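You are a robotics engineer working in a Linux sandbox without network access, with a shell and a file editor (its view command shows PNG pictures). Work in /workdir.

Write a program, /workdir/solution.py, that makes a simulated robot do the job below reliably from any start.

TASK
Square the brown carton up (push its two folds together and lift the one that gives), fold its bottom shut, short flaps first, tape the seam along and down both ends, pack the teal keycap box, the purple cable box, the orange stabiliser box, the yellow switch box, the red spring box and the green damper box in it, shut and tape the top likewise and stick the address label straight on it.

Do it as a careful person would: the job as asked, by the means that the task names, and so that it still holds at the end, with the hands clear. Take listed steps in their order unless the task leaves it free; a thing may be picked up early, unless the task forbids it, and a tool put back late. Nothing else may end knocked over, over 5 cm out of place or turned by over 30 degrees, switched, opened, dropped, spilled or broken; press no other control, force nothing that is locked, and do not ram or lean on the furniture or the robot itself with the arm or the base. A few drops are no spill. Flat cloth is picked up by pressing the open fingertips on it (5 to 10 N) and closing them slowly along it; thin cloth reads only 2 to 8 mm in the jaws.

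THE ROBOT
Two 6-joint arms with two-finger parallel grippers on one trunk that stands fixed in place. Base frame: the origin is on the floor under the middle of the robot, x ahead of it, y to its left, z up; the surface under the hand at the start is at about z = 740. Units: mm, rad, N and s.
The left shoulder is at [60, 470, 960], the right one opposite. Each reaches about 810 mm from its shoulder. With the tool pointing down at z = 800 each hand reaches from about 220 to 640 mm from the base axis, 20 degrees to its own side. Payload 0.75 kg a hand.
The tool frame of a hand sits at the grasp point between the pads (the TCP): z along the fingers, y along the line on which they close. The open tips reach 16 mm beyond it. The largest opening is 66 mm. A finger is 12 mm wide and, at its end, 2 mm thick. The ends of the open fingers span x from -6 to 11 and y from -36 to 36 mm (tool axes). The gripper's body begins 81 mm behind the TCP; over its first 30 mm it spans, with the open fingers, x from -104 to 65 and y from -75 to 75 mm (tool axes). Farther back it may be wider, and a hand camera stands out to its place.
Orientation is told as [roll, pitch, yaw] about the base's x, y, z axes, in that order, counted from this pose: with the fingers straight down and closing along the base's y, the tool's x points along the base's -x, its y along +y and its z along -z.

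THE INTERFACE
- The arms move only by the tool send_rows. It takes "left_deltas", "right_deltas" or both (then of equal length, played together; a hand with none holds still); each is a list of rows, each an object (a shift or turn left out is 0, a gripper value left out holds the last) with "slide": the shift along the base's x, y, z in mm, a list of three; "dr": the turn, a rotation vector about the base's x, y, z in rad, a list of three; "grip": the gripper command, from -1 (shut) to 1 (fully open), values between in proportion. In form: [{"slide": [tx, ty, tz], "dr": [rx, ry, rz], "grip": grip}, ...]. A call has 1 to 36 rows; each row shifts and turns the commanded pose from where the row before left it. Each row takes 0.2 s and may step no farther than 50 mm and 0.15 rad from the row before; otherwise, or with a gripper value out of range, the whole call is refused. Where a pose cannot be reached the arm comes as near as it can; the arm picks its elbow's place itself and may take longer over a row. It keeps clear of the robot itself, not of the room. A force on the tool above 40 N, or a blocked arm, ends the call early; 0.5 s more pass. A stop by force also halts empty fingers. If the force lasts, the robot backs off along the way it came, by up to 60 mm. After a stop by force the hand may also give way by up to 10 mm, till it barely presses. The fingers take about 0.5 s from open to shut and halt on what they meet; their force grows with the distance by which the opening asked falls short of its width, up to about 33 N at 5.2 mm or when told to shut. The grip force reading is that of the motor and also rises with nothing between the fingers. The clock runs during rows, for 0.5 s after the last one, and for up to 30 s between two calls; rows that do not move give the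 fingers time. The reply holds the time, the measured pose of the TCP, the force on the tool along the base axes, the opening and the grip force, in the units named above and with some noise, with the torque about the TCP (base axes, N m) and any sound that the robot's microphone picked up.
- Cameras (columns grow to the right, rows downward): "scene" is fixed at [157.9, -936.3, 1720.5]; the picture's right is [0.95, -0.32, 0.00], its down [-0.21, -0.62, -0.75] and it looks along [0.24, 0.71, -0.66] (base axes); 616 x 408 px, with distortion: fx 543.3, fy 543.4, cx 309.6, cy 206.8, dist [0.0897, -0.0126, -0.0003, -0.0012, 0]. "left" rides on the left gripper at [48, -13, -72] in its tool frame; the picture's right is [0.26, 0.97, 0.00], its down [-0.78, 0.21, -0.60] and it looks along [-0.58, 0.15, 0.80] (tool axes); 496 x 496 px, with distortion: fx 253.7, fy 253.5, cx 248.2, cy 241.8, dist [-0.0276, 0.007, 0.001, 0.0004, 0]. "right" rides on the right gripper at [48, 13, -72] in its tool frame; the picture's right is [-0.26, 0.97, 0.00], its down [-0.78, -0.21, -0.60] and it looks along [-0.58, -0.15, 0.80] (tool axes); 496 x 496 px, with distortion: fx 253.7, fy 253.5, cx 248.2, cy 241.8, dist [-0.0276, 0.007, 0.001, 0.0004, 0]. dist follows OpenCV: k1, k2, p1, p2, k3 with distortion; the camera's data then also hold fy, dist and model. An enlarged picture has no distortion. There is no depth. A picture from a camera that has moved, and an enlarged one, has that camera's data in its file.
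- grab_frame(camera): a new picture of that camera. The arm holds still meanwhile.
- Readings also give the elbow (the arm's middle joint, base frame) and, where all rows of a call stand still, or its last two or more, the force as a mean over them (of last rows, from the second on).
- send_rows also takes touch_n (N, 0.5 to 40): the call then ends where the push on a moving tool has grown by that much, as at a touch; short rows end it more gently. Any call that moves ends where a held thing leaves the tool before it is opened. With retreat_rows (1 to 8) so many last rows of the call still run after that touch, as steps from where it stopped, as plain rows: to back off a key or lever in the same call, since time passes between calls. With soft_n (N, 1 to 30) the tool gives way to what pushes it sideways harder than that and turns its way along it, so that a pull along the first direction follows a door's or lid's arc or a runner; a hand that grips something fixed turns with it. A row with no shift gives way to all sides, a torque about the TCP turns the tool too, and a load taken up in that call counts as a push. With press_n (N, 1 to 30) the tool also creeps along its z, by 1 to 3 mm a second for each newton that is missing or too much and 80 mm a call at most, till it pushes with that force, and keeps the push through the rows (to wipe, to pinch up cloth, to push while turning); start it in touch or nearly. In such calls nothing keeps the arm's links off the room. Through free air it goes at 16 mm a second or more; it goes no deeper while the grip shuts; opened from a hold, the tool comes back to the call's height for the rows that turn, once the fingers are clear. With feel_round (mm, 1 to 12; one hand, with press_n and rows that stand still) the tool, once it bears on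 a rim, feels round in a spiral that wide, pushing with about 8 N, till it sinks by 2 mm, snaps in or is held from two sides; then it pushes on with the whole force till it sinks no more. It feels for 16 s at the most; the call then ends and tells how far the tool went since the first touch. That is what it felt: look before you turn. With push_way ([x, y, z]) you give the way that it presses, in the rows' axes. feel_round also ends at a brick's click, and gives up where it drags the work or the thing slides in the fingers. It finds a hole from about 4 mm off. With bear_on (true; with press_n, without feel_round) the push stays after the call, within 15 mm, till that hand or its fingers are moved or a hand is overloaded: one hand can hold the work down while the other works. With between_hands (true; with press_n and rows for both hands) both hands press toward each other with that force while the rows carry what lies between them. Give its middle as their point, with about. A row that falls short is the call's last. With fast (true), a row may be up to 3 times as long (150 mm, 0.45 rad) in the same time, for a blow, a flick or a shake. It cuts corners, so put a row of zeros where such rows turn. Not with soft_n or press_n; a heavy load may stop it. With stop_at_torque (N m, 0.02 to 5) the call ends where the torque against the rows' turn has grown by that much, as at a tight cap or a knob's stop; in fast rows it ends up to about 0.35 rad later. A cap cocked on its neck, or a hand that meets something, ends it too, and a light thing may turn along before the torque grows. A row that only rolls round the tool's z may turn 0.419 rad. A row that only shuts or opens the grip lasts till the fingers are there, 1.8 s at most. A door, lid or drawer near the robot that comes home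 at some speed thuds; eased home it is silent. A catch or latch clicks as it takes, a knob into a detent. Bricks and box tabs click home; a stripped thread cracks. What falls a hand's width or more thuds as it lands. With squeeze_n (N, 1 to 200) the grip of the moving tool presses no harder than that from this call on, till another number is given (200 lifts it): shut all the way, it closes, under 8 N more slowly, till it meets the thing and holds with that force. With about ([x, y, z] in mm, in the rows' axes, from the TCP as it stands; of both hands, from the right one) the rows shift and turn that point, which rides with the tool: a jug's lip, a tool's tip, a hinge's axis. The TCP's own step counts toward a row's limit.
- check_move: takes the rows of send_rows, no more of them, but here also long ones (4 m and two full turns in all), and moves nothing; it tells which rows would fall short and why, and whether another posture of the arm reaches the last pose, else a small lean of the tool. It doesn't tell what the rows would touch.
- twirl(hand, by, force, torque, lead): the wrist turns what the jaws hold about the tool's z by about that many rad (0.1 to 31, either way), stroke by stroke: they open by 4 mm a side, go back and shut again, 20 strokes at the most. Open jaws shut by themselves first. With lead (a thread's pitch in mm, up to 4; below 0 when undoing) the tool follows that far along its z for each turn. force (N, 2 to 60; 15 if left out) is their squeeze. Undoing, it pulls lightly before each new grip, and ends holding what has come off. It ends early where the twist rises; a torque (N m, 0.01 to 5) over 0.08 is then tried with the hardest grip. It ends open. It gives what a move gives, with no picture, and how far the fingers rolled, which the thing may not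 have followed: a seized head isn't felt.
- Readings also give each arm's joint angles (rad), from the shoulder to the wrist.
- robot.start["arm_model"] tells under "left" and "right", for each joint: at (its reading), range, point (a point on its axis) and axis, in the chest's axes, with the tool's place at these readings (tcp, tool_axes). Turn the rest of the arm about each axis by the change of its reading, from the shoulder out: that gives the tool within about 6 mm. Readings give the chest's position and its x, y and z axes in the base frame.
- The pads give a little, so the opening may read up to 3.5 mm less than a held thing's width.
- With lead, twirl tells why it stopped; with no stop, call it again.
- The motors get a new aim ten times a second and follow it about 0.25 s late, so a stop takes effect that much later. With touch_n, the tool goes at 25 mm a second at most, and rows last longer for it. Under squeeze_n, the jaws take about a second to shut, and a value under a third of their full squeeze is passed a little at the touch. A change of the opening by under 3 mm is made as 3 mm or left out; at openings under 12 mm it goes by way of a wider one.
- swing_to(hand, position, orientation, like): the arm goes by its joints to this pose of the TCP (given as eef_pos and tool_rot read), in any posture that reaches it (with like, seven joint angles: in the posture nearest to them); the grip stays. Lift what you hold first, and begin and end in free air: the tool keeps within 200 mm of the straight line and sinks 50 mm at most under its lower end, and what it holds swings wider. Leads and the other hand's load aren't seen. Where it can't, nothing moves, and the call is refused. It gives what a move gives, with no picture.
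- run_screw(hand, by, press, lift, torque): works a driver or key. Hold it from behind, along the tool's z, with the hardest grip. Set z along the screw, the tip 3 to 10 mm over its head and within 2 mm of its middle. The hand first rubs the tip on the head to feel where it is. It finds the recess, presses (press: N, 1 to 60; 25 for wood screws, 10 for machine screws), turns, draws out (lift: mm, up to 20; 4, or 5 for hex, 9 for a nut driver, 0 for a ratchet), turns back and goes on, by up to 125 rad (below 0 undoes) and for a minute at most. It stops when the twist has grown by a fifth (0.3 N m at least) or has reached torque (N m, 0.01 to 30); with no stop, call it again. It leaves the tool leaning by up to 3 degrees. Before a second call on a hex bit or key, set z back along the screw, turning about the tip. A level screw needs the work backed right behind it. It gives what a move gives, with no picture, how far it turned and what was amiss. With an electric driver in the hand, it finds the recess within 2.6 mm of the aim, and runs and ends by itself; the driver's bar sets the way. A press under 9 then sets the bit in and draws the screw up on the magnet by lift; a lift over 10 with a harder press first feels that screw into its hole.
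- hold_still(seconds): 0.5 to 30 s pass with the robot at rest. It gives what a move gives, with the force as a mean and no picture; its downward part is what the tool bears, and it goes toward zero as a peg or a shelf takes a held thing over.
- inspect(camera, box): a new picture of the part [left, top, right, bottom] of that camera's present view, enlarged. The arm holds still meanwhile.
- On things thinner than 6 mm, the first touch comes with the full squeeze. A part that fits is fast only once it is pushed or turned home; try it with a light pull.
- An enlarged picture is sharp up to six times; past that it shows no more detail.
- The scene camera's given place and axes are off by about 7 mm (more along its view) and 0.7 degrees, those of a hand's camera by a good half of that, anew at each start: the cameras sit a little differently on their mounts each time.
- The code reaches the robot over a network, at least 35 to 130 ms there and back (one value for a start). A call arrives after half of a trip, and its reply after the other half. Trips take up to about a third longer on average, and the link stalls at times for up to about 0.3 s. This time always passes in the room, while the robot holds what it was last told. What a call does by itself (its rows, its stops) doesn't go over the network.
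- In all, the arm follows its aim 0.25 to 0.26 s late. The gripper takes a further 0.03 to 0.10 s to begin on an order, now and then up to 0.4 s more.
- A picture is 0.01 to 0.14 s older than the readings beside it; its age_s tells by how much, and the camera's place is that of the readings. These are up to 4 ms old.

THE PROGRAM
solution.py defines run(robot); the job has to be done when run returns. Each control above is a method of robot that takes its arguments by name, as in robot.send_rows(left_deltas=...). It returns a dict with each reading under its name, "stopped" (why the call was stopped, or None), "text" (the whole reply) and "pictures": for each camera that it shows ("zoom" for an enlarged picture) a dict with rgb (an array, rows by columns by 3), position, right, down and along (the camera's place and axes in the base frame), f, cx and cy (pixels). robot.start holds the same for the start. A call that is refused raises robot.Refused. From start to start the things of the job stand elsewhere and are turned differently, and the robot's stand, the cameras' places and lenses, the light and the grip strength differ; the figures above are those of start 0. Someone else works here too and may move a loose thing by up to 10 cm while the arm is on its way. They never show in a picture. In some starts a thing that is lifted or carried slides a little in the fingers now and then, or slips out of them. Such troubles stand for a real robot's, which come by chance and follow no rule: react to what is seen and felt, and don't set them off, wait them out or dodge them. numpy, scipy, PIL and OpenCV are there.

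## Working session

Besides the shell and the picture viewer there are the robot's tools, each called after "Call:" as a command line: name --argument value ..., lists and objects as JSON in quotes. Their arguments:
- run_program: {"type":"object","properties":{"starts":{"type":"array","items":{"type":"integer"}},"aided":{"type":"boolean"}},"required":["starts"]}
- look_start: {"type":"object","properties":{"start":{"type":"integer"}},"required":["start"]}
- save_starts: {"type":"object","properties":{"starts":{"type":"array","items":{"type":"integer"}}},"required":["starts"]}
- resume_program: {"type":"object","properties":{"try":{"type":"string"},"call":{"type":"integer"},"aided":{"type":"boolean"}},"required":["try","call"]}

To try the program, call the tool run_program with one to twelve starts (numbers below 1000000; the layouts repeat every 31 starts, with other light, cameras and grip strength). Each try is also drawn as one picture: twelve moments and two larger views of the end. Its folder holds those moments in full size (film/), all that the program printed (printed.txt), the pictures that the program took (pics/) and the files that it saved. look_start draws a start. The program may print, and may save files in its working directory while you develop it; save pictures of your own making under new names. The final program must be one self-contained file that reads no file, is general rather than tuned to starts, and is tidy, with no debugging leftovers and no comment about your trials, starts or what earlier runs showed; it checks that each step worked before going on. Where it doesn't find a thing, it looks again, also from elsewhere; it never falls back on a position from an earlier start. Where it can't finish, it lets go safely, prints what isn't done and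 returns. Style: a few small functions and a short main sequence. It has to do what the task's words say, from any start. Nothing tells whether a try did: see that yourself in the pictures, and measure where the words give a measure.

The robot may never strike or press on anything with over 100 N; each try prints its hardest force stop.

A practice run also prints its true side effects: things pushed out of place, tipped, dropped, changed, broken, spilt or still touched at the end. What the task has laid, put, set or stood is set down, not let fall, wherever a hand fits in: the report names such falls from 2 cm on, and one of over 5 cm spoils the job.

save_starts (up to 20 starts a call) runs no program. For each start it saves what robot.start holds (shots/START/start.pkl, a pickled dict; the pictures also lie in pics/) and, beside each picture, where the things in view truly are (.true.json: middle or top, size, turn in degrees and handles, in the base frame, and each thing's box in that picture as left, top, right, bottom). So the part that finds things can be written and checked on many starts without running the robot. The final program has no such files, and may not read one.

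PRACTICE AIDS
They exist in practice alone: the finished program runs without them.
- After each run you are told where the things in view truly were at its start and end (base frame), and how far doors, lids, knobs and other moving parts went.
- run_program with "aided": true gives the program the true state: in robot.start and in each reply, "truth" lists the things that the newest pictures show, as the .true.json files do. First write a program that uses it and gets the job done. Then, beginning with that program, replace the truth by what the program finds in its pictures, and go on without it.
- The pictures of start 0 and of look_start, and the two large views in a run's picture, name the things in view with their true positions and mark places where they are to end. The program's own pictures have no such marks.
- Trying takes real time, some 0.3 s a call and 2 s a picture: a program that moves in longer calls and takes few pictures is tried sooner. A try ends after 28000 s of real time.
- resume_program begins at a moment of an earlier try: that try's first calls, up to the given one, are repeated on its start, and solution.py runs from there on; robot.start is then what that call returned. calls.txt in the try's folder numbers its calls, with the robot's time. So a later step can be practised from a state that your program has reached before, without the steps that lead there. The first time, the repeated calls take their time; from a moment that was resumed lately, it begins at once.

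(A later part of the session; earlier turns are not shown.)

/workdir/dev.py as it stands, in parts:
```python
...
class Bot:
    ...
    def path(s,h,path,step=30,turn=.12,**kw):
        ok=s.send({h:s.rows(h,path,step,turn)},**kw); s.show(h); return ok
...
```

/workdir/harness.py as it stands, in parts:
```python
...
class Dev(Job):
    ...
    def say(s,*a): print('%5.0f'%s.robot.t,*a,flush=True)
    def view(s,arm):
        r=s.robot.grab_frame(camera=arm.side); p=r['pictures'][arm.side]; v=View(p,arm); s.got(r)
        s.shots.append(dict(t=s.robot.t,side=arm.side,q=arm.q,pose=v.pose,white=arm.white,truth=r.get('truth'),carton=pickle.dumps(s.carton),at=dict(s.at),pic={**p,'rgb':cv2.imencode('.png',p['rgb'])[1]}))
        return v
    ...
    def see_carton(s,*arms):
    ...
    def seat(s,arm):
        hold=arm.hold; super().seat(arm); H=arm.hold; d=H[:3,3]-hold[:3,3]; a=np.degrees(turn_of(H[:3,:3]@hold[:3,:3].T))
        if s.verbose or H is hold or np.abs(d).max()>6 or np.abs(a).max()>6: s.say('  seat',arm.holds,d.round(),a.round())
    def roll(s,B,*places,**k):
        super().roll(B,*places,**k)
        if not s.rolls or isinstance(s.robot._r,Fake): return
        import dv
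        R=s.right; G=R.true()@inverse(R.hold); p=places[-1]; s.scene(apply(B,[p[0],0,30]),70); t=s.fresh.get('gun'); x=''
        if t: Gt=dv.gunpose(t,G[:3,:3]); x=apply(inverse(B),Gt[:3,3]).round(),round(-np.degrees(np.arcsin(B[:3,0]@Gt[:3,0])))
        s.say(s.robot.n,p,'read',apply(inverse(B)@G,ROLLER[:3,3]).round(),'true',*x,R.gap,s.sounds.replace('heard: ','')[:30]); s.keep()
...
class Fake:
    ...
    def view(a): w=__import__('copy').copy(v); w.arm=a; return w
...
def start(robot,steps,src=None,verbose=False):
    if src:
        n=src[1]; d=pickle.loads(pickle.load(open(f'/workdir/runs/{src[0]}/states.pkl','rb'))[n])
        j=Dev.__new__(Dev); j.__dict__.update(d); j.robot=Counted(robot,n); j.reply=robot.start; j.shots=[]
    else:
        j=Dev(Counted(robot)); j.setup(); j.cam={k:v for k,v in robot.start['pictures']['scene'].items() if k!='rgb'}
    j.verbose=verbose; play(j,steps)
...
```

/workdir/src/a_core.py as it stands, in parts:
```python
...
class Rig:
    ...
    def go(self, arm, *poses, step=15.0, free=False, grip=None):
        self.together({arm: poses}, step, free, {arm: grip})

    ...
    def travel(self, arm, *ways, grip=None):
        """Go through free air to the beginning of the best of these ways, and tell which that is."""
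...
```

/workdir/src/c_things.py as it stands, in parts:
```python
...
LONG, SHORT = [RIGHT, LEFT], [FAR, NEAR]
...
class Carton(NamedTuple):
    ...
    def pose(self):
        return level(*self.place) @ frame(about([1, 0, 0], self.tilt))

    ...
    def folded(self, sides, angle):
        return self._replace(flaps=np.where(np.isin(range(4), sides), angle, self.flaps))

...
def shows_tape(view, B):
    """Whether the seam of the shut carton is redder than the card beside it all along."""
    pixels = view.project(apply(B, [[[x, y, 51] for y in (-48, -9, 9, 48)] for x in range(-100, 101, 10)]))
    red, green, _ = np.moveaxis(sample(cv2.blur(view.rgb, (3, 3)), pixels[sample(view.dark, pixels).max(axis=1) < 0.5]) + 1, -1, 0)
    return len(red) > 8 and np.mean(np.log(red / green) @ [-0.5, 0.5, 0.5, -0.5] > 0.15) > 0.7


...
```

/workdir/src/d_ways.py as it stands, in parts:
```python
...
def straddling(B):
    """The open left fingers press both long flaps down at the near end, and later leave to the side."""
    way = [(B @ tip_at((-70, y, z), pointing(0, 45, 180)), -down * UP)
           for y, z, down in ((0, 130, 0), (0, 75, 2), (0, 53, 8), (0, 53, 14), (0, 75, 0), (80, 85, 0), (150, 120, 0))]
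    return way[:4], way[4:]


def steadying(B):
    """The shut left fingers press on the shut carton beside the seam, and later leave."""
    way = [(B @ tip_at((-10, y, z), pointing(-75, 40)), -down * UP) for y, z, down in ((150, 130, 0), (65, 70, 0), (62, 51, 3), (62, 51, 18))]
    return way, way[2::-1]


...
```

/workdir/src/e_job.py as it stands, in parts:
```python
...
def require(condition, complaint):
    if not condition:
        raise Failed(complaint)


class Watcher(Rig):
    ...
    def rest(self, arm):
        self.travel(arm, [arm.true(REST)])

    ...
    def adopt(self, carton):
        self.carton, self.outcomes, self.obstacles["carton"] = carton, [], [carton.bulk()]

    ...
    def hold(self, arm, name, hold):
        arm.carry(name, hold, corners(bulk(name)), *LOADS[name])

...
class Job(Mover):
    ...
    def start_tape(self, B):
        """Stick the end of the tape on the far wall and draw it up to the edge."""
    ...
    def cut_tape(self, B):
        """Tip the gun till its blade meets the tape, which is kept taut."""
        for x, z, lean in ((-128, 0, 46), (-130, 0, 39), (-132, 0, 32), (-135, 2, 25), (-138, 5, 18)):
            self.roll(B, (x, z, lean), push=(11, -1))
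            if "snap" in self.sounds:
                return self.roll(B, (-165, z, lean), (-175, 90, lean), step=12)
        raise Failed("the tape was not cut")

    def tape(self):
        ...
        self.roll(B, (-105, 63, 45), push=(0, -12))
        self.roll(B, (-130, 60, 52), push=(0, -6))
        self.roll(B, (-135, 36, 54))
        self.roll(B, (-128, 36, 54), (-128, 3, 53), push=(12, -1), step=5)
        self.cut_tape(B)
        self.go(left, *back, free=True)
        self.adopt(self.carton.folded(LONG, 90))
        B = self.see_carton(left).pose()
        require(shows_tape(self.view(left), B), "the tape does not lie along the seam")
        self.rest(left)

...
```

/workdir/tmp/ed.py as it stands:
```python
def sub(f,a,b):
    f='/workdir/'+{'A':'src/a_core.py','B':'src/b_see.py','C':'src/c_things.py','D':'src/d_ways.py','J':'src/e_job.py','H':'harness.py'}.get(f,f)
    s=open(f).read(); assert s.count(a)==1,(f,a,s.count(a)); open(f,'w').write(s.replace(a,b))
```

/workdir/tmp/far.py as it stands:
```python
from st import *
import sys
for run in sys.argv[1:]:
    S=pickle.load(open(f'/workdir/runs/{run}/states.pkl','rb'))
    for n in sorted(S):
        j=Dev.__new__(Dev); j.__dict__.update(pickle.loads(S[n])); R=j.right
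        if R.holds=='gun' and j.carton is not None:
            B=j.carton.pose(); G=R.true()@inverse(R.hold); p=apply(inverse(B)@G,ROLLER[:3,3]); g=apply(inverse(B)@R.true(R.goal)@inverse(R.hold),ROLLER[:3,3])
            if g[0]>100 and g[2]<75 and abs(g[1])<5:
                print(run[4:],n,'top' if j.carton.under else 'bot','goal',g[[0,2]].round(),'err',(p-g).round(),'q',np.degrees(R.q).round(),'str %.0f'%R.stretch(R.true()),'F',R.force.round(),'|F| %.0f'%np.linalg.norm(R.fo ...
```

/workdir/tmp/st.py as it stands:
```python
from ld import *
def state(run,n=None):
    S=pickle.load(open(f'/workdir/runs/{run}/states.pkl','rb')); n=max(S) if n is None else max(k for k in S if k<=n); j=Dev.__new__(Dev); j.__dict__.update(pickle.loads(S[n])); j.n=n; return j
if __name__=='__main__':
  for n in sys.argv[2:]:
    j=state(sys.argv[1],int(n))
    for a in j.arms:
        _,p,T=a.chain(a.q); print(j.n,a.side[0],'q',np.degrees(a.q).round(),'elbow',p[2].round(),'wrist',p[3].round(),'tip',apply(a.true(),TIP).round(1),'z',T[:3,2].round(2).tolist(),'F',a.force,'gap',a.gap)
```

```bash
cd /workdir; grep -n "heard" runs/101_start{7,10,13,14}/printed.txt runs/098_start{2,3,4,6,7}/printed.txt | cut -c1-120; cat src/c_things.py; cat > solution.py <<'E'
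import sys; sys.path.insert(0,'/workdir')
from harness import *
def part(j):
    j.rolls=True
    left,right=j.left,j.right; B=j.carton.pose()
    way, aside = straddling(B)
    j.seat(right)
    j.start_tape(B)
    for x in (108,85,60,30,-5):
        j.roll(B,(x,63,20-5*(108-x)/113),push=(0,-12)); j.view(right)
    j.go(left, *aside, step=12); j.say(j.sounds)
    j.roll(B,(-5,63,15),push=(0,-12)); j.view(right)
    j.view(left)
def run(robot): start(robot,[part],src=('101_start9',349))
E
```

```text
runs/101_start7/printed.txt:21:  422    >> 165 heard: snap
runs/101_start7/printed.txt:46:  929    >> 360 heard: rip, snap, rip
runs/101_start7/printed.txt:47:  931    >> 361 heard: rip, snap
runs/101_start10/printed.txt:23:  392    >> 157 heard: snap
runs/101_start10/printed.txt:54:  886    >> 349 heard: rip, snap, rip
runs/101_start10/printed.txt:55:  888    >> 350 heard: snap
runs/101_start13/printed.txt:18:  369    >> 137 heard: snap
runs/101_start13/printed.txt:46:  826    >> 314 heard: rip, snap, rip
runs/101_start13/printed.txt:47:  828    >> 315 heard: rip, snap
runs/101_start14/printed.txt:27:  483    >> 205 heard: snap
runs/101_start14/printed.txt:56:  948    >> 385 heard: rip, snap
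runs/098_start2/printed.txt:21:  423    >> 161 heard: snap
runs/098_start2/printed.txt:47:  799    >> 321 heard: thud
runs/098_start3/printed.txt:19:  457    >> 193 heard: snap
runs/098_start3/printed.txt:46:  956    >> 391 heard: rip, snap
runs/098_start4/printed.txt:19:  398    >> 151 heard: snap
runs/098_start4/printed.txt:46:  870    >> 337 heard: snap
runs/098_start4/printed.txt:52:  972    >> 376 heard: rip, snap, rip
runs/098_start4/printed.txt:53:  973    >> 377 heard: snap
runs/098_start6/printed.txt:20:  448    >> 180 heard: snap
runs/098_start6/printed.txt:49:  882    >> 352 heard: snap
runs/098_start6/printed.txt:59:  963    >> 386 heard: snap
runs/098_start6/printed.txt:65: 1031    >> 417 heard: snap
runs/098_start6/printed.txt:76: 1142    >> 460 heard: snap
runs/098_start7/printed.txt:34:  652    >> 239 heard: snap
runs/098_start7/printed.txt:61: 1132    >> 429 heard: snap
runs/098_start7/printed.txt:67: 1236    >> 469 heard: rip, snap
from b_see import *


# ---------------------------------------------------------------- the things of the job

HERE = np.eye(4)
BOXES = ("teal", "purple", "orange", "yellow", "red", "green")
ROLL, ROLLER = frame(p=(36.5, 8.5, 0)), frame(p=(141.5, -50.5, 0))          # on the tape gun, which points along x from its handle
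HANDLE = [block(HERE, (-153, -28, -11), (-21.5, -6, 11)), block(HERE, (-153, -23, -16), (-21.5, -11, 16))]
ON_EDGE = frame(about([0, 1, 0], -7) @ about([1, 0, 0], 90))          # the gun standing on its roller and the end of its handle
THINGS = {name: (name, [(HERE, vec(45 if n < 3 else 27.5, 22.5, 18))], 18, 24) for n, name in enumerate(BOXES)}          # colour, shape,
THINGS["gun"] = ("blue", HANDLE + disc(ROLL, 37, 27, 29), 29, 48)                                # height of its middle and of its colour
THINGS["label"] = ("white", [(HERE, vec(57, 38, 0.2))], 75, 75)
THINGS["flat carton"] = ("card", [(HERE, vec(195, 126, 4))], 8, 10)
BULK = {"gun": [block(HERE, (-153, -30, -29), (-21, -4, 17)), block(HERE, (-21, -63, -29), (154, 63, 32))],
        "label": [block(HERE, (-57, -60, -75), (84, 60, 1))]}
LOADS = {"gun": (4.4, (20, 0, 0), ROLLER[:3, 3]), **dict.fromkeys(BOXES, (1.0, (0, 0, 0), (0, 0, 0)))}          # weight, its centre, where it pushes
RIGHT, FAR, LEFT, NEAR = range(4)          # the carton's walls
LONG, SHORT = [RIGHT, LEFT], [FAR, NEAR]


def bulk(name):
    """The blocks that a thing takes up."""
    return BULK.get(name, THINGS[name][1])


def locate(name, views, allowed, bases=(TABLE,), last=None):
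    """The pose of a thing that lies level at one of these heights, within the allowed cells or near its last pose; else None."""
    (colour, blocks, middle, top), guesses = THINGS[name], []
    for base in bases:
        x, y, yaw = best_place(plan(views, colour, base + top), blocks, allowed, range(0, 360, 6))
        guesses += [(x, y, base + middle, yaw + more) for more in ((0, 60, 120) if name in BOXES else (0,))]
    if last is not None:
        guesses.append((*last[:2, 3], bases[0] + middle, heading(last[:3, 0])))
    fits = [fit(lambda p: placed(level(*p), blocks), colour, views, guess, [10, 10, 3, 12], (14, 8, 4, 2)) for guess in guesses]
    p, share, length = max(fits, key=lambda found: found[1] * found[2])
    if name == "gun":
        p[2] = TABLE + middle
    else:
        ahead = 0 if last is None else guesses[-1][3]
        p[3] = (p[3] - ahead + 90) % 180 - 90 + ahead
    return level(*p) if share > 0.42 and length > 25 else None


def locate_tipped_gun(view, allowed):
    """The pose of the tape gun if it stands on its edge rather than lies flat. The handle gives the place, the roll the rest."""
    blocks, fits = HANDLE + disc(ROLL, 54, -21, 27), []
    x, y, yaw = best_place(plan([view], "blue", TABLE + 27), [(HERE, vec(66, 14, 11))], allowed, range(0, 180, 6))
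    for way, (rest, middle) in product((yaw, yaw + 180), ((HERE, (87, 17, 29)), (ON_EDGE, (87, 0, 46)))):
        guess = [*apply(level(x, y, TABLE, way), middle), way]
        fits.append((*fit(lambda p: placed(level(*p) @ rest, blocks), "blue tape", [view], guess, [10, 10, 1, 12], (14, 8, 4, 2)), rest))
    p, share, length, rest = max(fits, key=lambda found: found[1] * found[2])
    return level(*p) if rest is ON_EDGE and share > 0.5 and length > 35 else None


class Carton(NamedTuple):
    """A state of the carton. Its x runs along the seam, its y across, its z to the end that is worked on."""
    place: np.ndarray          # x, y, z and yaw
    tilt: float = 90.0
    skew: float = 2.2          # the angle between two walls
    flaps: np.ndarray = np.zeros(4)
    under: float = 0.0         # the angle of the flaps at the other end

    def pose(self):
        return level(*self.place) @ frame(about([1, 0, 0], self.tilt))

    def moved(self, T, **changes):
        return self._replace(place=vec(*T[:3, 3], heading(T[:3, 0])), **changes)

    def folded(self, sides, angle):
        return self._replace(flaps=np.where(np.isin(range(4), sides), angle, self.flaps))

    def stands_at(self, T, mm, degrees):
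        return alike(self.pose(), T, mm, degrees)

    def contains(self, T):
        return bool(self.under) and (np.abs(apply(inverse(self.pose()), T[:3, 3])[:2]) < [115, 80]).all()

    def blocks(self):
        blocks = []
        for side in range(4):
            W, (width, height) = wall(self.pose(), side, self.skew), ((115, 48), (80, 44))[side % 2]
            blocks += [block(W, (-width, -3, -height), (width, 0, height)),
                       block(flap(W, side, self.flaps[side]), (2 - width, -3, 0), (width - 2, 0, 80)),
                       block(flap(W @ frame(rot_y(np.pi)), side, self.under), (2 - width, -3, 0), (width - 2, 0, 80))]
        return blocks

    def bulk(self):
        points = apply(inverse(self.pose()), corners(self.blocks()))
        return block(self.pose(), points.min(axis=0), points.max(axis=0))

    def match(self, views):
        """Fit it to the views. Gives the share of its outline that agrees, and the fitted carton."""
        def state(x):
            return self._replace(place=x[:4], skew=x[4], flaps=x[5:])

        skew = 0.01 if self.skew < 5 else 15 if self.tilt else 1.5 if self.under else 3.5
        flaps = np.where((self.flaps > 88) | (self.tilt > 0), 0.01, [12, 2, 12, 2])
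        x, share, length = fit(lambda x: state(x).blocks(), "card", views, np.r_[self.place, self.skew, self.flaps],
                               np.r_[20, 20, 1.5, 10, skew, flaps], (20, 12, 7, 4, 2))
        return share * (length > 40), state(x)


def wall(B, side, skew=90.0):
    """The middle of the inner face of a wall: x along it, y inward, z toward its flap."""
    across = 160 * rot_z(np.radians(skew))[:, 0]
    corners = [vec(-115, -80, 0), vec(115, -80, 0), vec(115, -80, 0) + across, vec(-115, -80, 0) + across]
    a, b = corners[side], corners[(side + 1) % 4]
    return B @ level(*(a + b) / 2, heading(b - a))


def flap(W, side, angle):
    """The hinge of a wall's flap that is folded inward by angle: z runs out along the flap."""
    return W @ frame(about([1, 0, 0], -angle), (0, 0, (48, 44)[side % 2]))


def shows_tape(view, B):
    """Whether the seam of the shut carton is redder than the card beside it all along."""
    pixels = view.project(apply(B, [[[x, y, 51] for y in (-48, -9, 9, 48)] for x in range(-100, 101, 10)]))
    red, green, _ = np.moveaxis(sample(cv2.blur(view.rgb, (3, 3)), pixels[sample(view.dark, pixels).max(axis=1) < 0.5]) + 1, -1, 0)
    return len(red) > 8 and np.mean(np.log(red / green) @ [-0.5, 0.5, 0.5, -0.5] > 0.15) > 0.7


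def bent_label(T, droop):
    """The label as it hangs from the fingers that hold its near end."""
    return [block(T, (-57, -38, -0.2), (-19, 38, 0.2)), block(T @ frame(rot_y(np.radians(droop)), (-19, 0, 0)), (0, -38, -0.2), (76, 38, 0.2))]
```

Call:
resume_program --try "101_start9" --call 349 --aided true

```text
start 9: the program ran to its end; ended at 882 s after 27 calls; force stops 0; side effects: post gun is still touched; picture: runs/102_start9/film.png
truly, at the start (base frame, mm): brown carton middle [491.0, 56.0, 742.0], turned -91.0 degrees; teal keycap box middle [439.0, 377.0, 758.0], turned 175.0 degrees; brown carton inside top [449.0, 56.0, 823.0], turned -91.0 degrees; purple cable box middle [605.0, 246.0, 758.0], turned -55.0 degrees; orange stabiliser box middle [719.0, 221.0, 758.0], turned 3.0 degrees; yellow switch box middle [461.0, 303.0, 758.0], turned 75.0 degrees; red spring box middle [691.0, 366.0, 758.0], turned -70.0 degrees; green damper box middle [568.0, 365.0, 758.0], turned -76.0 degrees; address label middle [607.0, -487.0, 815.0], turned -82.0 degrees; brown carton left bottom flap middle [406.0, 92.0, 748.0], turned to 0.0 degrees (shut 90.0, open 0.0); brown carton front bottom flap middle [402.0, 57.0, 742.0], turned to 0.0 degrees (shut 90.0, open 0.0); brown carton left wall middle [491.0, 91.0, 748.0], turned to 2.0 degrees (shut 90.0, open 0.0); brown carton back bottom flap middle [400.0, -103.0, 751.0], turned to 0.0 degrees (shut 90.0, open 0.0); brown carton right bottom flap middle [404.0, -138.0, 745.0], turned to -0.0 degrees (shut 90.0, open 0.0); brown carton back wall middle [489.0, -104.0, 751.0], turned to 178.0 degrees (shut 90.0, open 0.0); brown carton left top flap middle [576.0, 90.0, 748.0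], turned to 0.0 degrees (shut 90.0, open 0.0)
truly, at the end (base frame, mm): brown carton middle [290.0, -37.0, 790.0], turned 136.0 degrees; red spring box middle [372.0, -39.0, 801.0], turned 133.0 degrees; green damper box middle [348.0, 27.0, 801.0], turned -134.0 degrees; address label middle [607.0, -487.0, 815.0], turned -82.0 degrees; blue tape gun middle [377.0, 11.0, 1001.0], turned -44.0 degrees; brown carton back top flap middle [371.0, 56.0, 838.0], turned to 90.3 degrees (shut 90.0, open 0.0); brown carton right top flap middle [291.0, 78.0, 834.0], turned to 90.0 degrees (shut 90.0, open 0.0); brown carton back wall middle [400.0, 85.0, 790.0], turned to 92.4 degrees (shut 90.0, open 0.0); brown carton right wall middle [261.0, 106.0, 790.0], turned to 87.6 degrees (shut 90.0, open 0.0); brown carton front top flap middle [318.0, -8.0, 839.0], turned to 88.4 degrees (shut 90.0, open 0.0); brown carton left top flap middle [398.0, -30.0, 834.0], turned to 90.0 degrees (shut 90.0, open 0.0); brown carton back bottom flap middle [371.0, 56.0, 742.0], turned to 90.0 degrees (shut 90.0, open 0.0); brown carton left wall middle [428.0, -57.0, 790.0], turned to 87.6 degrees (shut 90.0, open 0.0)
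truly, parts that move: brown carton left bottom flap turns from 90 (shut) to 0 (open) degrees: 0 at the start, 0 to 148.7 on the way, 89.7 at the end; brown carton front bottom flap turns from 90 (shut) to 0 (open) degrees: 0 at the start, 0 to 90.3 on the way, 90 at the end; brown carton left wall turns from 90 (shut) to 0 (open) degrees: 2 at the start, 2 to 96.8 on the way, 87.6 at the end; brown carton back bottom flap turns from 90 (shut) to 0 (open) degrees: 0 at the start, -2 to 90.3 on the way, 90 at the end; brown carton right bottom flap turns from 90 (shut) to 0 (open) degrees: -0 at the start, -0 to 149.5 on the way, 89.7 at the end; brown carton back wall turns from 90 (shut) to 0 (open) degrees: 178 at the start, 45 to 178 on the way, 92.4 at the end; brown carton left top flap turns from 90 (shut) to 0 (open) degrees: 0 at the start, 0 to 99.9 on the way, 90 at the end; brown carton right wall turns from 90 (shut) to 0 (open) degrees: 2 at the start, 2 to 135 on the way, 87.6 at the end
  859 352 (138, 0, 5) read [141.   3.   2.] true [147.  -2.   0.] -6 21.6 
  863 354 (128, 40, 12) read [114.   6.  43.] true [128.   3.  41.] -15 21.8 rip, snap, rip
  866 356 (108, 70, 20) read [110.   3.  77.] true [119.  -1.  74.] -22 21.6 
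  868 358 (108, 63, 20.0) read [117.  -7.  53.] true [129.  -9.  51.] -24 21.6 rip
  870 361 (85, 63, 18.98230088495575) read [107. -13.  48.] true [128. -12.  47.] -27 22.1 
  872 364 (60, 63, 17.876106194690266) read [ 99. -16.  48.] true [125. -15.  49.] -29 22.9 
  874 367 (30, 63, 16.548672566371682) read [ 83. -17.  54.] true [119. -31.  57.] -33 25.0 
  876 370 (-5, 63, 15.0) read [ 2. -2. 61.] true [ 48. -41.  68.] -30 25.7 
  880 
  881 374 (-5, 63, 15) read [-1. -1. 62.] true [ 34. -38.  63.] -26 24.2 
  881 END
```

```bash
cd /workdir; ls runs/102_start9/pics | head -40; python3 - <<'E'
import cv2,glob,numpy as np
fs=sorted(glob.glob('/workdir/runs/102_start9/pics/*zoom*.png'))
ims=[cv2.resize(cv2.imread(f),(600,400)) for f in fs]
while len(ims)%3: ims.append(np.zeros_like(ims[0]))
cv2.imwrite('/workdir/tmp/m.png',np.vstack([np.hstack(ims[i:i+3]) for i in range(0,len(ims),3)]))
E
```

```text
398_right.json
398_right.png
400_zoom.json
400_zoom.png
402_zoom.json
402_zoom.png
404_zoom.json
404_zoom.png
406_zoom.json
406_zoom.png
407_right.json
407_right.png
409_zoom.json
409_zoom.png
410_right.json
410_right.png
412_zoom.json
412_zoom.png
413_right.json
413_right.png
415_zoom.json
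415_zoom.png
416_right.json
416_right.png
418_zoom.json
418_zoom.png
419_right.json
419_right.png
423_zoom.json
423_zoom.png
424_right.json
424_right.png
425_left.json
425_left.png
```

View /workdir/tmp/m.png

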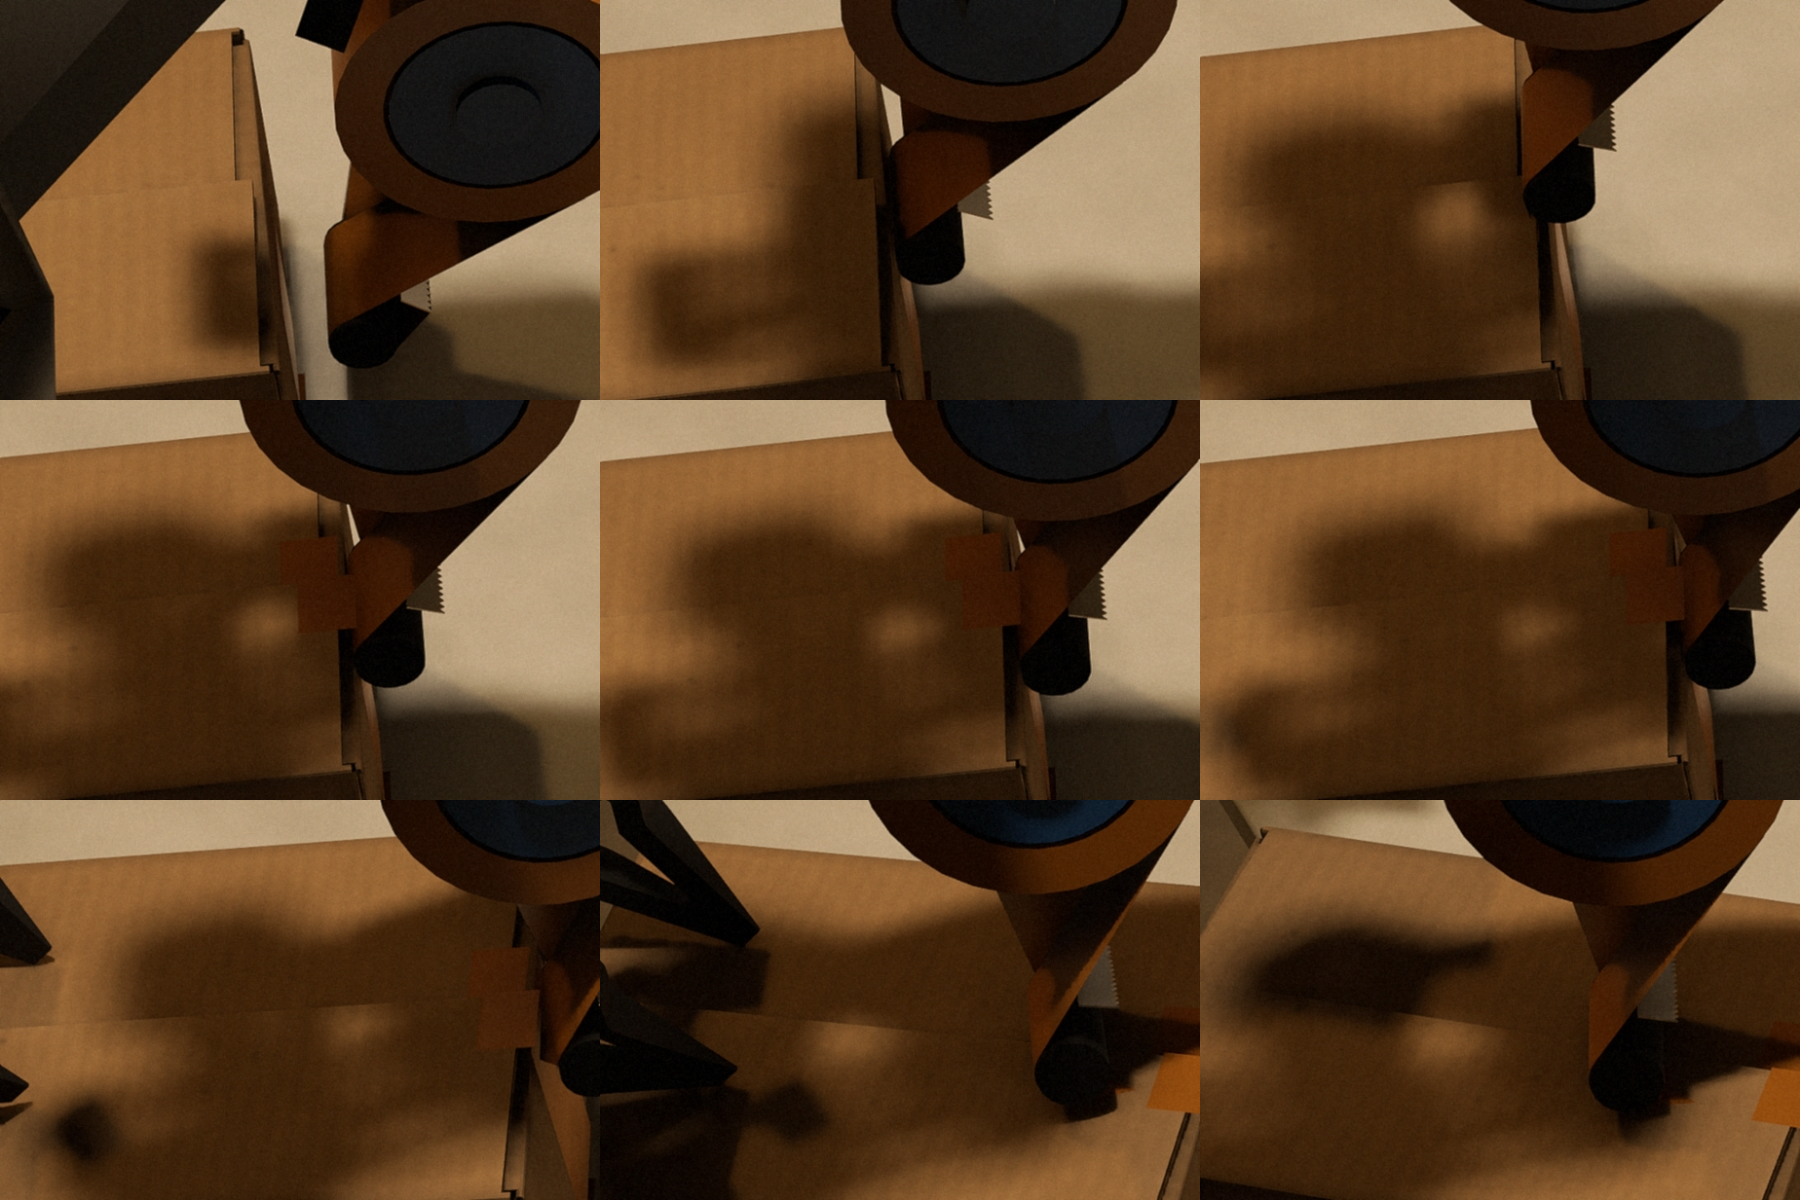

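```bash
cd /workdir/tmp; python3 far.py 101_start{7,9,10,13,14} 098_start{2,3,4,6,7} | grep -E "goal \[12[0-9]\.|goal \[108" | cut -c1-170; grep -h "read" ../runs/09[0-9]*/printed.txt ../runs/100*/printed.txt | grep true | head -70
```

```text
start7 155 bot goal [128.  40.] err [-10.   3.  -2.] q [ 41.  22.  60.   6.  62. -36.] str 553 F [10.  2. -7.] |F| 12 hold 5.0 rip, 
start7 156 bot goal [108.  70.] err [0. 1. 1.] q [ 49.  17.  64.  -7.  59. -27.] str 543 F [ 9. 10. -1.] |F| 14 hold 5.0 
start7 351 top goal [128.  40.] err [-10.   2.  -3.] q [ 46.  27.  68.   4.  47. -33.] str 532 F [14.  6. -6.] |F| 16 hold 4.0 rip, 
start7 352 top goal [108.  70.] err [ 1. -1.  1.] q [ 53.  21.  72. -12.  46. -20.] str 522 F [ 7. 10. -4.] |F| 13 hold 4.0 
start9 128 bot goal [128.  40.] err [-11.   7.   6.] q [ 43.  20.  65.   6.  52. -34.] str 544 F [14.  5. -2.] |F| 15 hold 1.0 rip, 
start9 129 bot goal [108.  70.] err [1. 3. 6.] q [ 50.  15.  69.  -8.  50. -25.] str 534 F [10. 11.  0.] |F| 15 hold 1.0 
start9 352 top goal [128.  40.] err [-14.   5.   1.] q [ 49.  24.  75.  -3.  38. -21.] str 516 F [ 6. -2. -9.] |F| 11 hold 1.0 rip, 
start9 353 top goal [108.  70.] err [3. 3. 6.] q [ 56.  20.  76. -21.  39.  -7.] str 512 F [ 9. 11. -1.] |F| 14 hold 1.0 
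start10 147 bot goal [128.  40.] err [-12.   3.  -1.] q [ 44.  24.  56.   4.  63. -27.] str 561 F [ 8. -0. -9.] |F| 12 hold 6.0 rip, 
start10 148 bot goal [108.  70.] err [-1.  1.  2.] q [ 51.  19.  60.  -9.  61. -19.] str 553 F [10. 12. -0.] |F| 16 hold 6.0 
start10 340 top goal [128.  40.] err [-15.   5.  -1.] q [ 47.  28.  66.  -0.  47. -21.] str 540 F [  9.   1. -10.] |F| 13 hold 5.0 rip, 
start10 341 top goal [108.  70.] err [2. 1. 1.] q [ 54.  24.  69. -16.  47.  -9.] str 532 F [ 9. 11. -4.] |F| 15 hold 5.0 
start13 127 bot goal [128.  40.] err [-10.   3.   0.] q [ 41.  23.  58.   8.  64. -34.] str 558 F [10.  1. -7.] |F| 12 hold 5.0 rip, 
start13 128 bot goal [108.  70.] err [1. 0. 3.] q [ 49.  16.  63.  -5.  61. -26.] str 546 F [10. 10.  1.] |F| 14 hold 5.0 rip
start13 305 top goal [128.  40.] err [-16.   5.   3.] q [ 47.  26.  68.   4.  49. -28.] str 536 F [10.  3. -5.] |F| 12 hold 5.0 rip, 
start13 306 top goal [108.  70.] err [1. 3. 5.] q [ 53.  22.  71. -12.  48. -15.] str 528 F [ 8. 10. -4.] |F| 14 hold 5.0 
start14 195 bot goal [128.  40.] err [-14.   7.  10.] q [ 42.  23.  55.   9.  63. -33.] str 563 F [ 4. -2. -7.] |F| 9 hold 6.0 rip, 
start14 196 bot goal [108.  70.] err [3. 2. 6.] q [ 49.  18.  61.  -4.  60. -26.] str 552 F [11. 10.  2.] |F| 15 hold 6.0 
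start14 375 top goal [128.  40.] err [-14.   5.   4.] q [ 47.  27.  65.   4.  50. -27.] str 541 F [ 5. -2. -9.] |F| 11 hold 6.0 rip, 
start14 376 top goal [108.  70.] err [2. 4. 8.] q [ 54.  22.  69. -11.  48. -17.] str 532 F [ 8. 10. -2.] |F| 14 hold 6.0 
start2 151 bot goal [128.  40.] err [-10.   3.  -1.] q [ 41.  27.  51.   8.  67. -26.] str 565 F [ 8. -1. -9.] |F| 12 hold 7.0 rip, 
start2 152 bot goal [108.  70.] err [ 0. -1. -0.] q [ 49.  20.  58.  -5.  64. -19.] str 553 F [12. 12.  2.] |F| 17 hold 7.0 
start3 183 bot goal [128.  40.] err [-8.  3.  2.] q [ 42.  22.  61.   6.  58. -33.] str 554 F [  5.  -3. -11.] |F| 13 hold 4.0 rip, 
start3 184 bot goal [108.  70.] err [2. 2. 6.] q [ 49.  16.  65.  -7.  56. -24.] str 544 F [10. 11.  2.] |F| 15 hold 4.0 
start3 381 top goal [128.  40.] err [-9.  9.  3.] q [ 47.  31.  62.  13.  46. -41.] str 551 F [14.  8. -5.] |F| 17 hold 1.0 rip, 
start3 382 top goal [108.  70.] err [4. 4. 7.] q [ 53.  24.  69.  -2.  41. -30.] str 533 F [10. 14. -1.] |F| 17 hold 1.0 
start4 141 bot goal [128.  40.] err [-11.   3.  -0.] q [ 43.  25.  56.   5.  64. -24.] str 564 F [ 8.  0. -8.] |F| 12 hold 5.0 rip, 
start4 142 bot goal [108.  70.] err [-0.  1.  4.] q [ 50.  18.  61.  -9.  60. -16.] str 552 F [ 8.  8. -2.] |F| 11 hold 5.0 
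start4 367 top goal [128.  40.] err [-12.   8.   2.] q [ 49.  34.  55.   5.  55. -25.] str 564 F [16. 11. -3.] |F| 20 hold 5.0 rip, 
start4 368 top goal [108.  70.] err [2. 5. 6.] q [ 55.  27.  62.  -9.  51. -15.] str 549 F [10. 14. -2.] |F| 17 hold 5.0 
start6 170 bot goal [128.  40.] err [-12.   5.   3.] q [ 40.  25.  54.   9.  64. -32.] str 560 F [11.  4. -6.] |F| 13 hold 6.0 rip, 
start6 171 bot goal [108.  70.] err [2. 2. 4.] q [ 47.  20.  59.  -4.  61. -25.] str 551 F [ 9. 10. -0.] |F| 14 hold 6.0 
start6 349 top goal [125. -27.] err [1. 0. 1.] q [ 41.  49.  38.  18.  64. -40.] str 585 F [-10.  -9.  -7.] |F| 15 hold 7.0 rip
start6 457 top goal [125. -26.] err [ 1. -0.  1.] q [ 41.  47.  43.  18.  62. -39.] str 579 F [-12. -10.  -7.] |F| 17 hold 8.0 rip
start7 141 bot goal [128.  40.] err [-17.  10.   6.] q [ 39.  18.  69.  18.  50. -47.] str 531 F [ 5. -0. -6.] |F| 8 hold -5.0 
start7 143 bot goal [128.  40.] err [-14.   7.  -3.] q [ 39.  19.  69.  19.  50. -48.] str 531 F [ 9.  0. -8.] |F| 12 hold -5.0 
start7 145 bot goal [128.  40.] err [-18.   8.  -4.] q [ 39.  19.  69.  19.  50. -48.] str 531 F [10. -0. -8.] |F| 13 hold -5.0 
start7 146 bot goal [128.  40.] err [-43.  18.   1.] q [ 41.  19.  69.  20.  50. -46.] str 531 F [ 6.  4. -6.] |F| 9 hold -5.0 
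start7 185 bot goal [128.  40.] err [-15.   8.   7.] q [ 40.  19.  66.  15.  53. -44.] str 538 F [ 4. -1. -6.] |F| 7 hold -2.0 
start7 187 bot goal [128.  40.] err [-10.   4.  -3.] q [ 39.  19.  67.  15.  53. -45.] str 536 F [10. -1. -8.] |F| 13 hold -2.0 
start7 189 bot goal [128.  40.] err [-14.   6.  -1.] q [ 40.  19.  67.  15.  53. -44.] str 537 F [10.  1. -6.] |F| 12 hold -2.0 
start7 190 bot goal [128.  40.] err [-42.  15.   2.] q [ 41.  19.  67.  16.  53. -42.] str 537 F [ 6.  5. -5.] |F| 10 hold -2.0 
start7 229 bot goal [128.  40.] err [-11.   3.  -0.] q [ 41.  23.  59.   7.  61. -36.] str 555 F [16.  4. -3.] |F| 16 hold 4.0 rip, 
start7 230 bot goal [108.  70.] err [-2. -1.  0.] q [ 48.  17.  65.  -7.  58. -28.] str 541 F [11. 12.  2.] |F| 16 hold 4.0 
start7 459 top goal [128.  40.] err [-13.   5.  -0.] q [ 47.  31.  61.   6.  50. -36.] str 551 F [18. 11. -3.] |F| 21 hold 3.0 rip, 
start7 460 top goal [108.  70.] err [-1. -1.  1.] q [ 54.  25.  67.  -9.  47. -24.] str 537 F [10. 13. -1.] |F| 16 hold 3.0 
  853 333 (160, 40, 15) read [158.   2.  40.] true [151.  -2.  38.] -15 21.8 
  855 335 (150, 5, 5) read [151.  -0.   4.] true [144.  -6.   2.] -6 21.8 
  856 337 (138, 0, 5) read [137.  -1. -17.] true [131.  -5. -20.] -5 21.8 
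```

```bash
cd /workdir/tmp; cat ed.py; python3 - <<'E'
from ed import sub
sub('J','return self.roll(B, (118, 68, 20), (108, 70, 20), step=5)','return self.roll(B, (116, 68, 20), (98, 70, 20), step=5)')
sub('J','self.roll(B, (108, 63, 20), (-5, 63, 15), push=(0, -12))','self.roll(B, (98, 63, 20), (-5, 63, 15), push=(0, -12))')
sub('J','''that they hold."""
        for arm in self.arms:''','''that they hold."""
        for arm in (self.right, self.left):          # the left hand may be holding the carton against the tape's pull''')
E
cd ..; cat > solution.py <<'E'
import sys; sys.path.insert(0,'/workdir')
from harness import *
def part(j):
    self=j
    j.rolls=True
    left,right=j.left,j.right; B=j.carton.pose()
    way, aside = straddling(B)
    j.seat(right)
    j.start_tape(B)
    self.roll(B, (98, 63, 20), push=(0, -12))
    self.roll(B, (-5, 63, 15), push=(0, -12))
    self.go(left, *aside, step=12); j.say(j.sounds)
    way, back = steadying(B)
    self.travel(left, way, grip=-1)
    self.go(left, *way[1:], step=10)
    self.roll(B, (-105, 63, 45), push=(0, -12))
    self.roll(B, (-130, 60, 52), push=(0, -6))
    self.roll(B, (-135, 36, 54))
    self.roll(B, (-128, 36, 54), (-128, 3, 53), push=(12, -1), step=5)
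    self.cut_tape(B)
    self.go(left, *back, free=True)
    self.adopt(self.carton.folded(LONG, 90))
    B = self.see_carton(left).pose()
    require(shows_tape(self.view(left), B), "the tape does not lie along the seam")
    self.rest(left)
def run(robot): start(robot,[part,19,ends],src=('101_start9',349))
E
```

```text
def sub(f,a,b):
    f='/workdir/'+{'A':'src/a_core.py','B':'src/b_see.py','C':'src/c_things.py','D':'src/d_ways.py','J':'src/e_job.py','H':'harness.py'}.get(f,f)
    s=open(f).read(); assert s.count(a)==1,(f,a,s.count(a)); open(f,'w').write(s.replace(a,b))
```

Call:
resume_program --try "101_start9" --call 349 --aided true

```text
start 9: the program ran to its end; ended at 949 s after 44 calls; force stops 0; side effects: none; picture: runs/103_start9/film.png
truly, at the start (base frame, mm): brown carton middle [491.0, 56.0, 742.0], turned -91.0 degrees; teal keycap box middle [439.0, 377.0, 758.0], turned 175.0 degrees; brown carton inside top [449.0, 56.0, 823.0], turned -91.0 degrees; purple cable box middle [605.0, 246.0, 758.0], turned -55.0 degrees; orange stabiliser box middle [719.0, 221.0, 758.0], turned 3.0 degrees; yellow switch box middle [461.0, 303.0, 758.0], turned 75.0 degrees; red spring box middle [691.0, 366.0, 758.0], turned -70.0 degrees; green damper box middle [568.0, 365.0, 758.0], turned -76.0 degrees; address label middle [607.0, -487.0, 815.0], turned -82.0 degrees; brown carton left bottom flap middle [406.0, 92.0, 748.0], turned to 0.0 degrees (shut 90.0, open 0.0); brown carton front bottom flap middle [402.0, 57.0, 742.0], turned to 0.0 degrees (shut 90.0, open 0.0); brown carton left wall middle [491.0, 91.0, 748.0], turned to 2.0 degrees (shut 90.0, open 0.0); brown carton back bottom flap middle [400.0, -103.0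, 751.0], turned to 0.0 degrees (shut 90.0, open 0.0); brown carton right bottom flap middle [404.0, -138.0, 745.0], turned to -0.0 degrees (shut 90.0, open 0.0); brown carton back wall middle [489.0, -104.0, 751.0], turned to 178.0 degrees (shut 90.0, open 0.0); brown carton left top flap middle [576.0, 90.0, 748.0], turned to 0.0 degrees (shut 90.0, open 0.0)
truly, at the end (base frame, mm): brown carton middle [342.0, -48.0, 790.0], turned 153.0 degrees; address label middle [607.0, -487.0, 815.0], turned -82.0 degrees
truly, parts that move: brown carton left bottom flap turns from 90 (shut) to 0 (open) degrees: 0 at the start, 0 to 89.7 on the way, 89.7 at the end; brown carton front bottom flap turns from 90 (shut) to 0 (open) degrees: 0 at the start, 0 to 90 on the way, 90 at the end; brown carton left wall turns from 90 (shut) to 0 (open) degrees: 2 at the start, 2 to 87.6 on the way, 87.6 at the end; brown carton back bottom flap turns from 90 (shut) to 0 (open) degrees: 0 at the start, 0 to 90 on the way, 90 at the end; brown carton right bottom flap turns from 90 (shut) to 0 (open) degrees: -0 at the start, -0 to 89.7 on the way, 89.7 at the end; brown carton back wall turns from 90 (shut) to 0 (open) degrees: 178 at the start, 92.4 to 178 on the way, 92.4 at the end; brown carton left top flap turns from 90 (shut) to 0 (open) degrees: 0 at the start, 0 to 90 on the way, 90 at the end; brown carton right top flap turns from 90 (shut) to 0 (open) degrees: 89.7 at the start, 89.7 to 90 on the way, 90 at the end
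  859 352 (138, 0, 5) read [139.   4.   2.] true [145.  -1.   1.] -6 21.6 
  863 354 (128, 40, 12) read [114.   5.  42.] true [127.   0.  40.] -15 21.8 rip, snap, rip
  867 356 (98, 70, 20) read [100.   2.  78.] true [108.  -1.  76.] -22 21.6 
  868 358 (98, 63, 20) read [97.  3. 63.] true [105.  -2.  60.] -22 21.6 rip
  872 360 (-5, 63, 15) read [-1. -1. 64.] true [ 10. -10.  61.] -18 21.6 rip, rip
  876 heard: rip, rip
  892 365 (-105, 63, 45) read [-102.   -2.   60.] true [-88.  -7.  61.] -49 21.8 rip, rip, rip, rip
  894 367 (-130, 60, 52) read [-130.    0.   60.] true [-117.   -7.   61.] -56 21.8 rip
  897 369 (-135, 36, 54) read [-138.    1.   35.] true [-128.   -2.   32.] -55 21.6 
  900 371 (-128, 3, 53) read [-116.    3.    5.] true [-121.    5.  -13.] -49 22.9 rip, snap, rip
  902 373 (-128, 0, 46) read [-115.    4.    2.] true [-122.    5.  -14.] -42 22.9 snap
  905 375 (-175, 90, 46) read [-173.    1.   92.] true [-179.    1.   77.] -42 22.6 
  912   carton [373.  27. 791. -26.] skew 91 [90. 92. 90. 92.] [0.66] | err [-5.54  1.5   1.09] [-0.1   0.04  0.34] skew 88 bb90 bt90 ft90 lt90 rt90
  929   gun put aside [0. 0.] -10
  929 == 19 put the tape gun back done at call 386
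  932 peered at call 388
  940 peered at call 391
  949 END
```

```bash
cd /workdir; cat > tmp/zs.py <<'E'
import cv2,glob,numpy as np,sys
fs=sorted(glob.glob(f'/workdir/runs/{sys.argv[1]}/pics/*zoom*.png'))
if len(sys.argv)>2: fs=[fs[int(i)] for i in sys.argv[2].split(',')]
ims=[cv2.resize(cv2.imread(f),(510,380)) for f in fs]
while len(ims)%3: ims.append(np.zeros_like(ims[0]))
cv2.imwrite('/workdir/tmp/m.png',np.vstack([np.hstack(ims[i:i+3]) for i in range(0,len(ims),3)]))
E
python3 tmp/zs.py 103_start9 3,4,7,8,9,10,11,12,13
```

```text
Traceback (most recent call last):
  File "/workdir/tmp/zs.py", line 3, in <module>
    if len(sys.argv)>2: fs=[fs[int(i)] for i in sys.argv[2].split(',')]
                            ~~^^^^^^^^
IndexError: list index out of range
```

View /workdir/tmp/m.png

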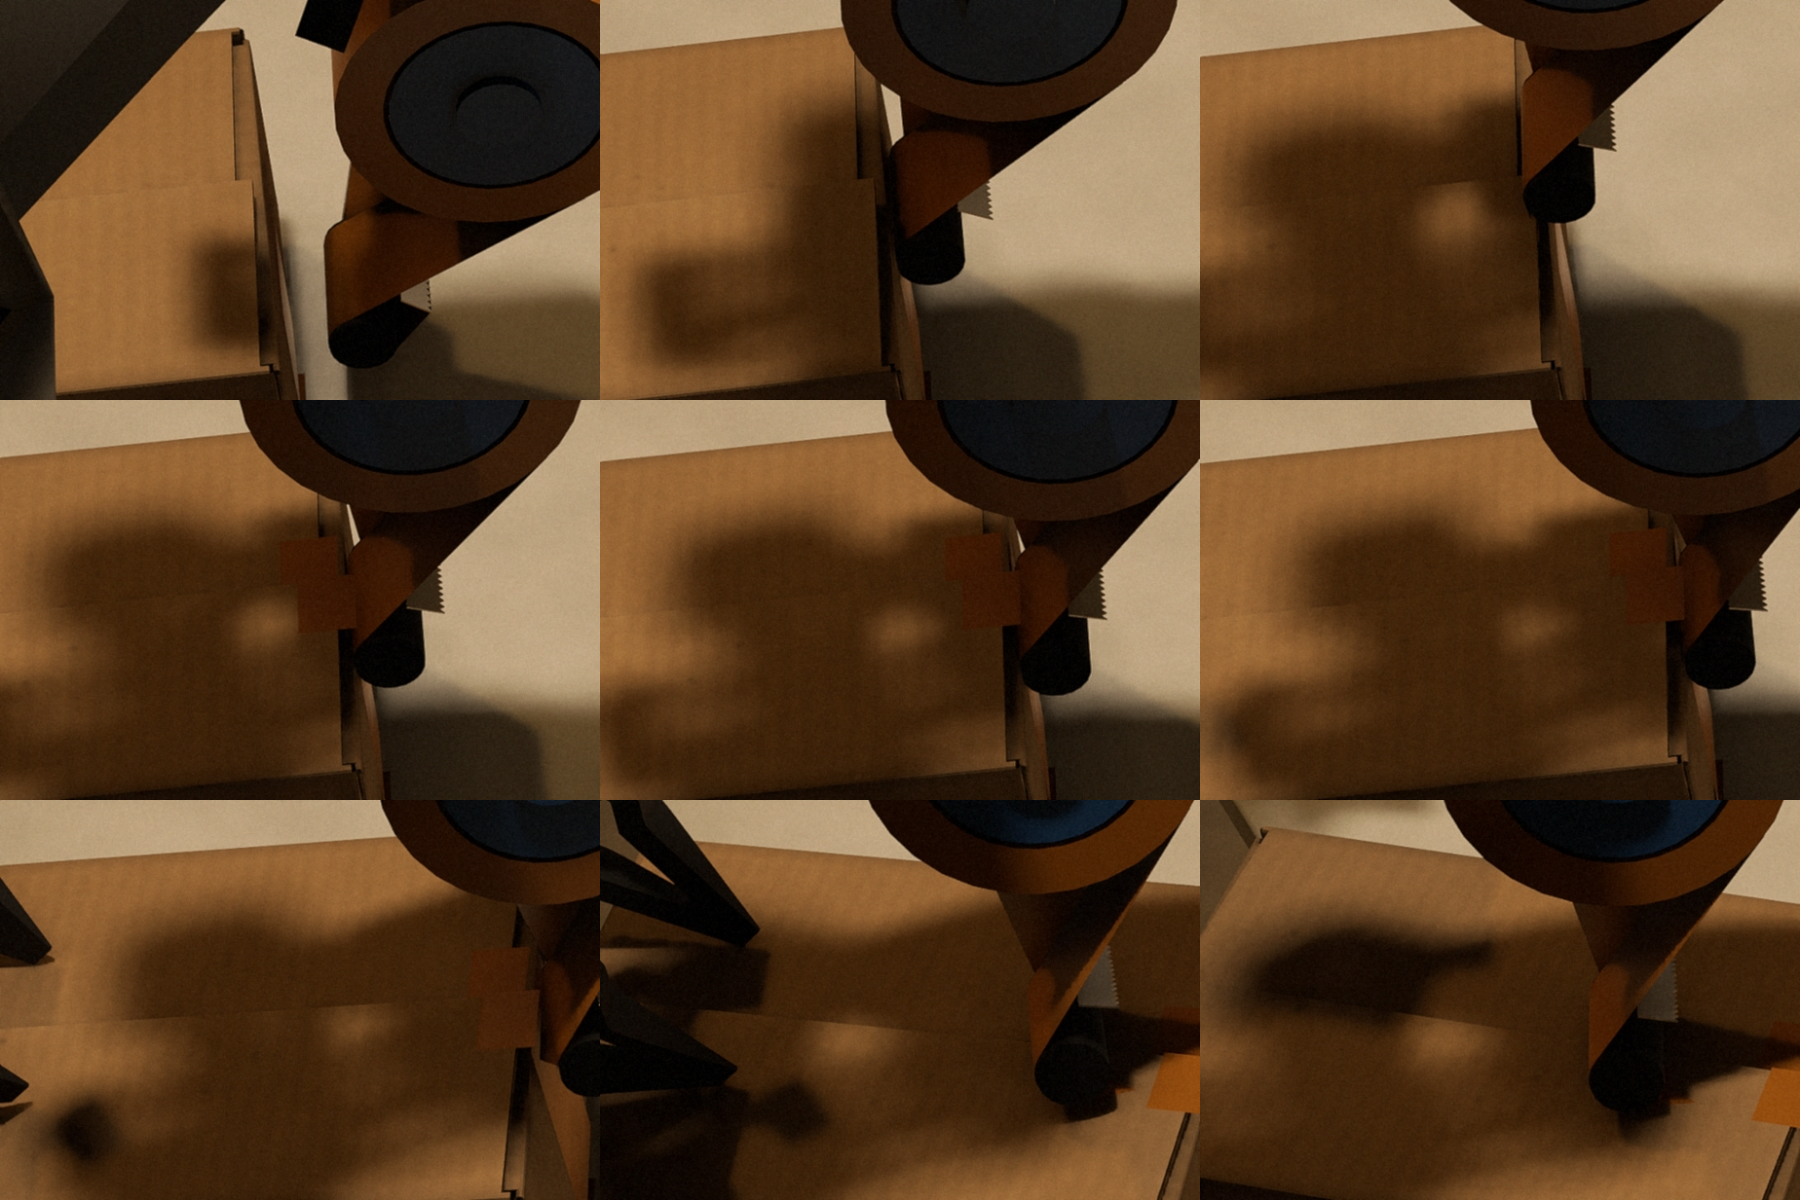

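```bash
cd /workdir; ls runs/103_start9/pics/*zoom*.png | wc -l; python3 tmp/zs.py 103_start9 4,7,8,9,-2,-1
```

```text
13
```

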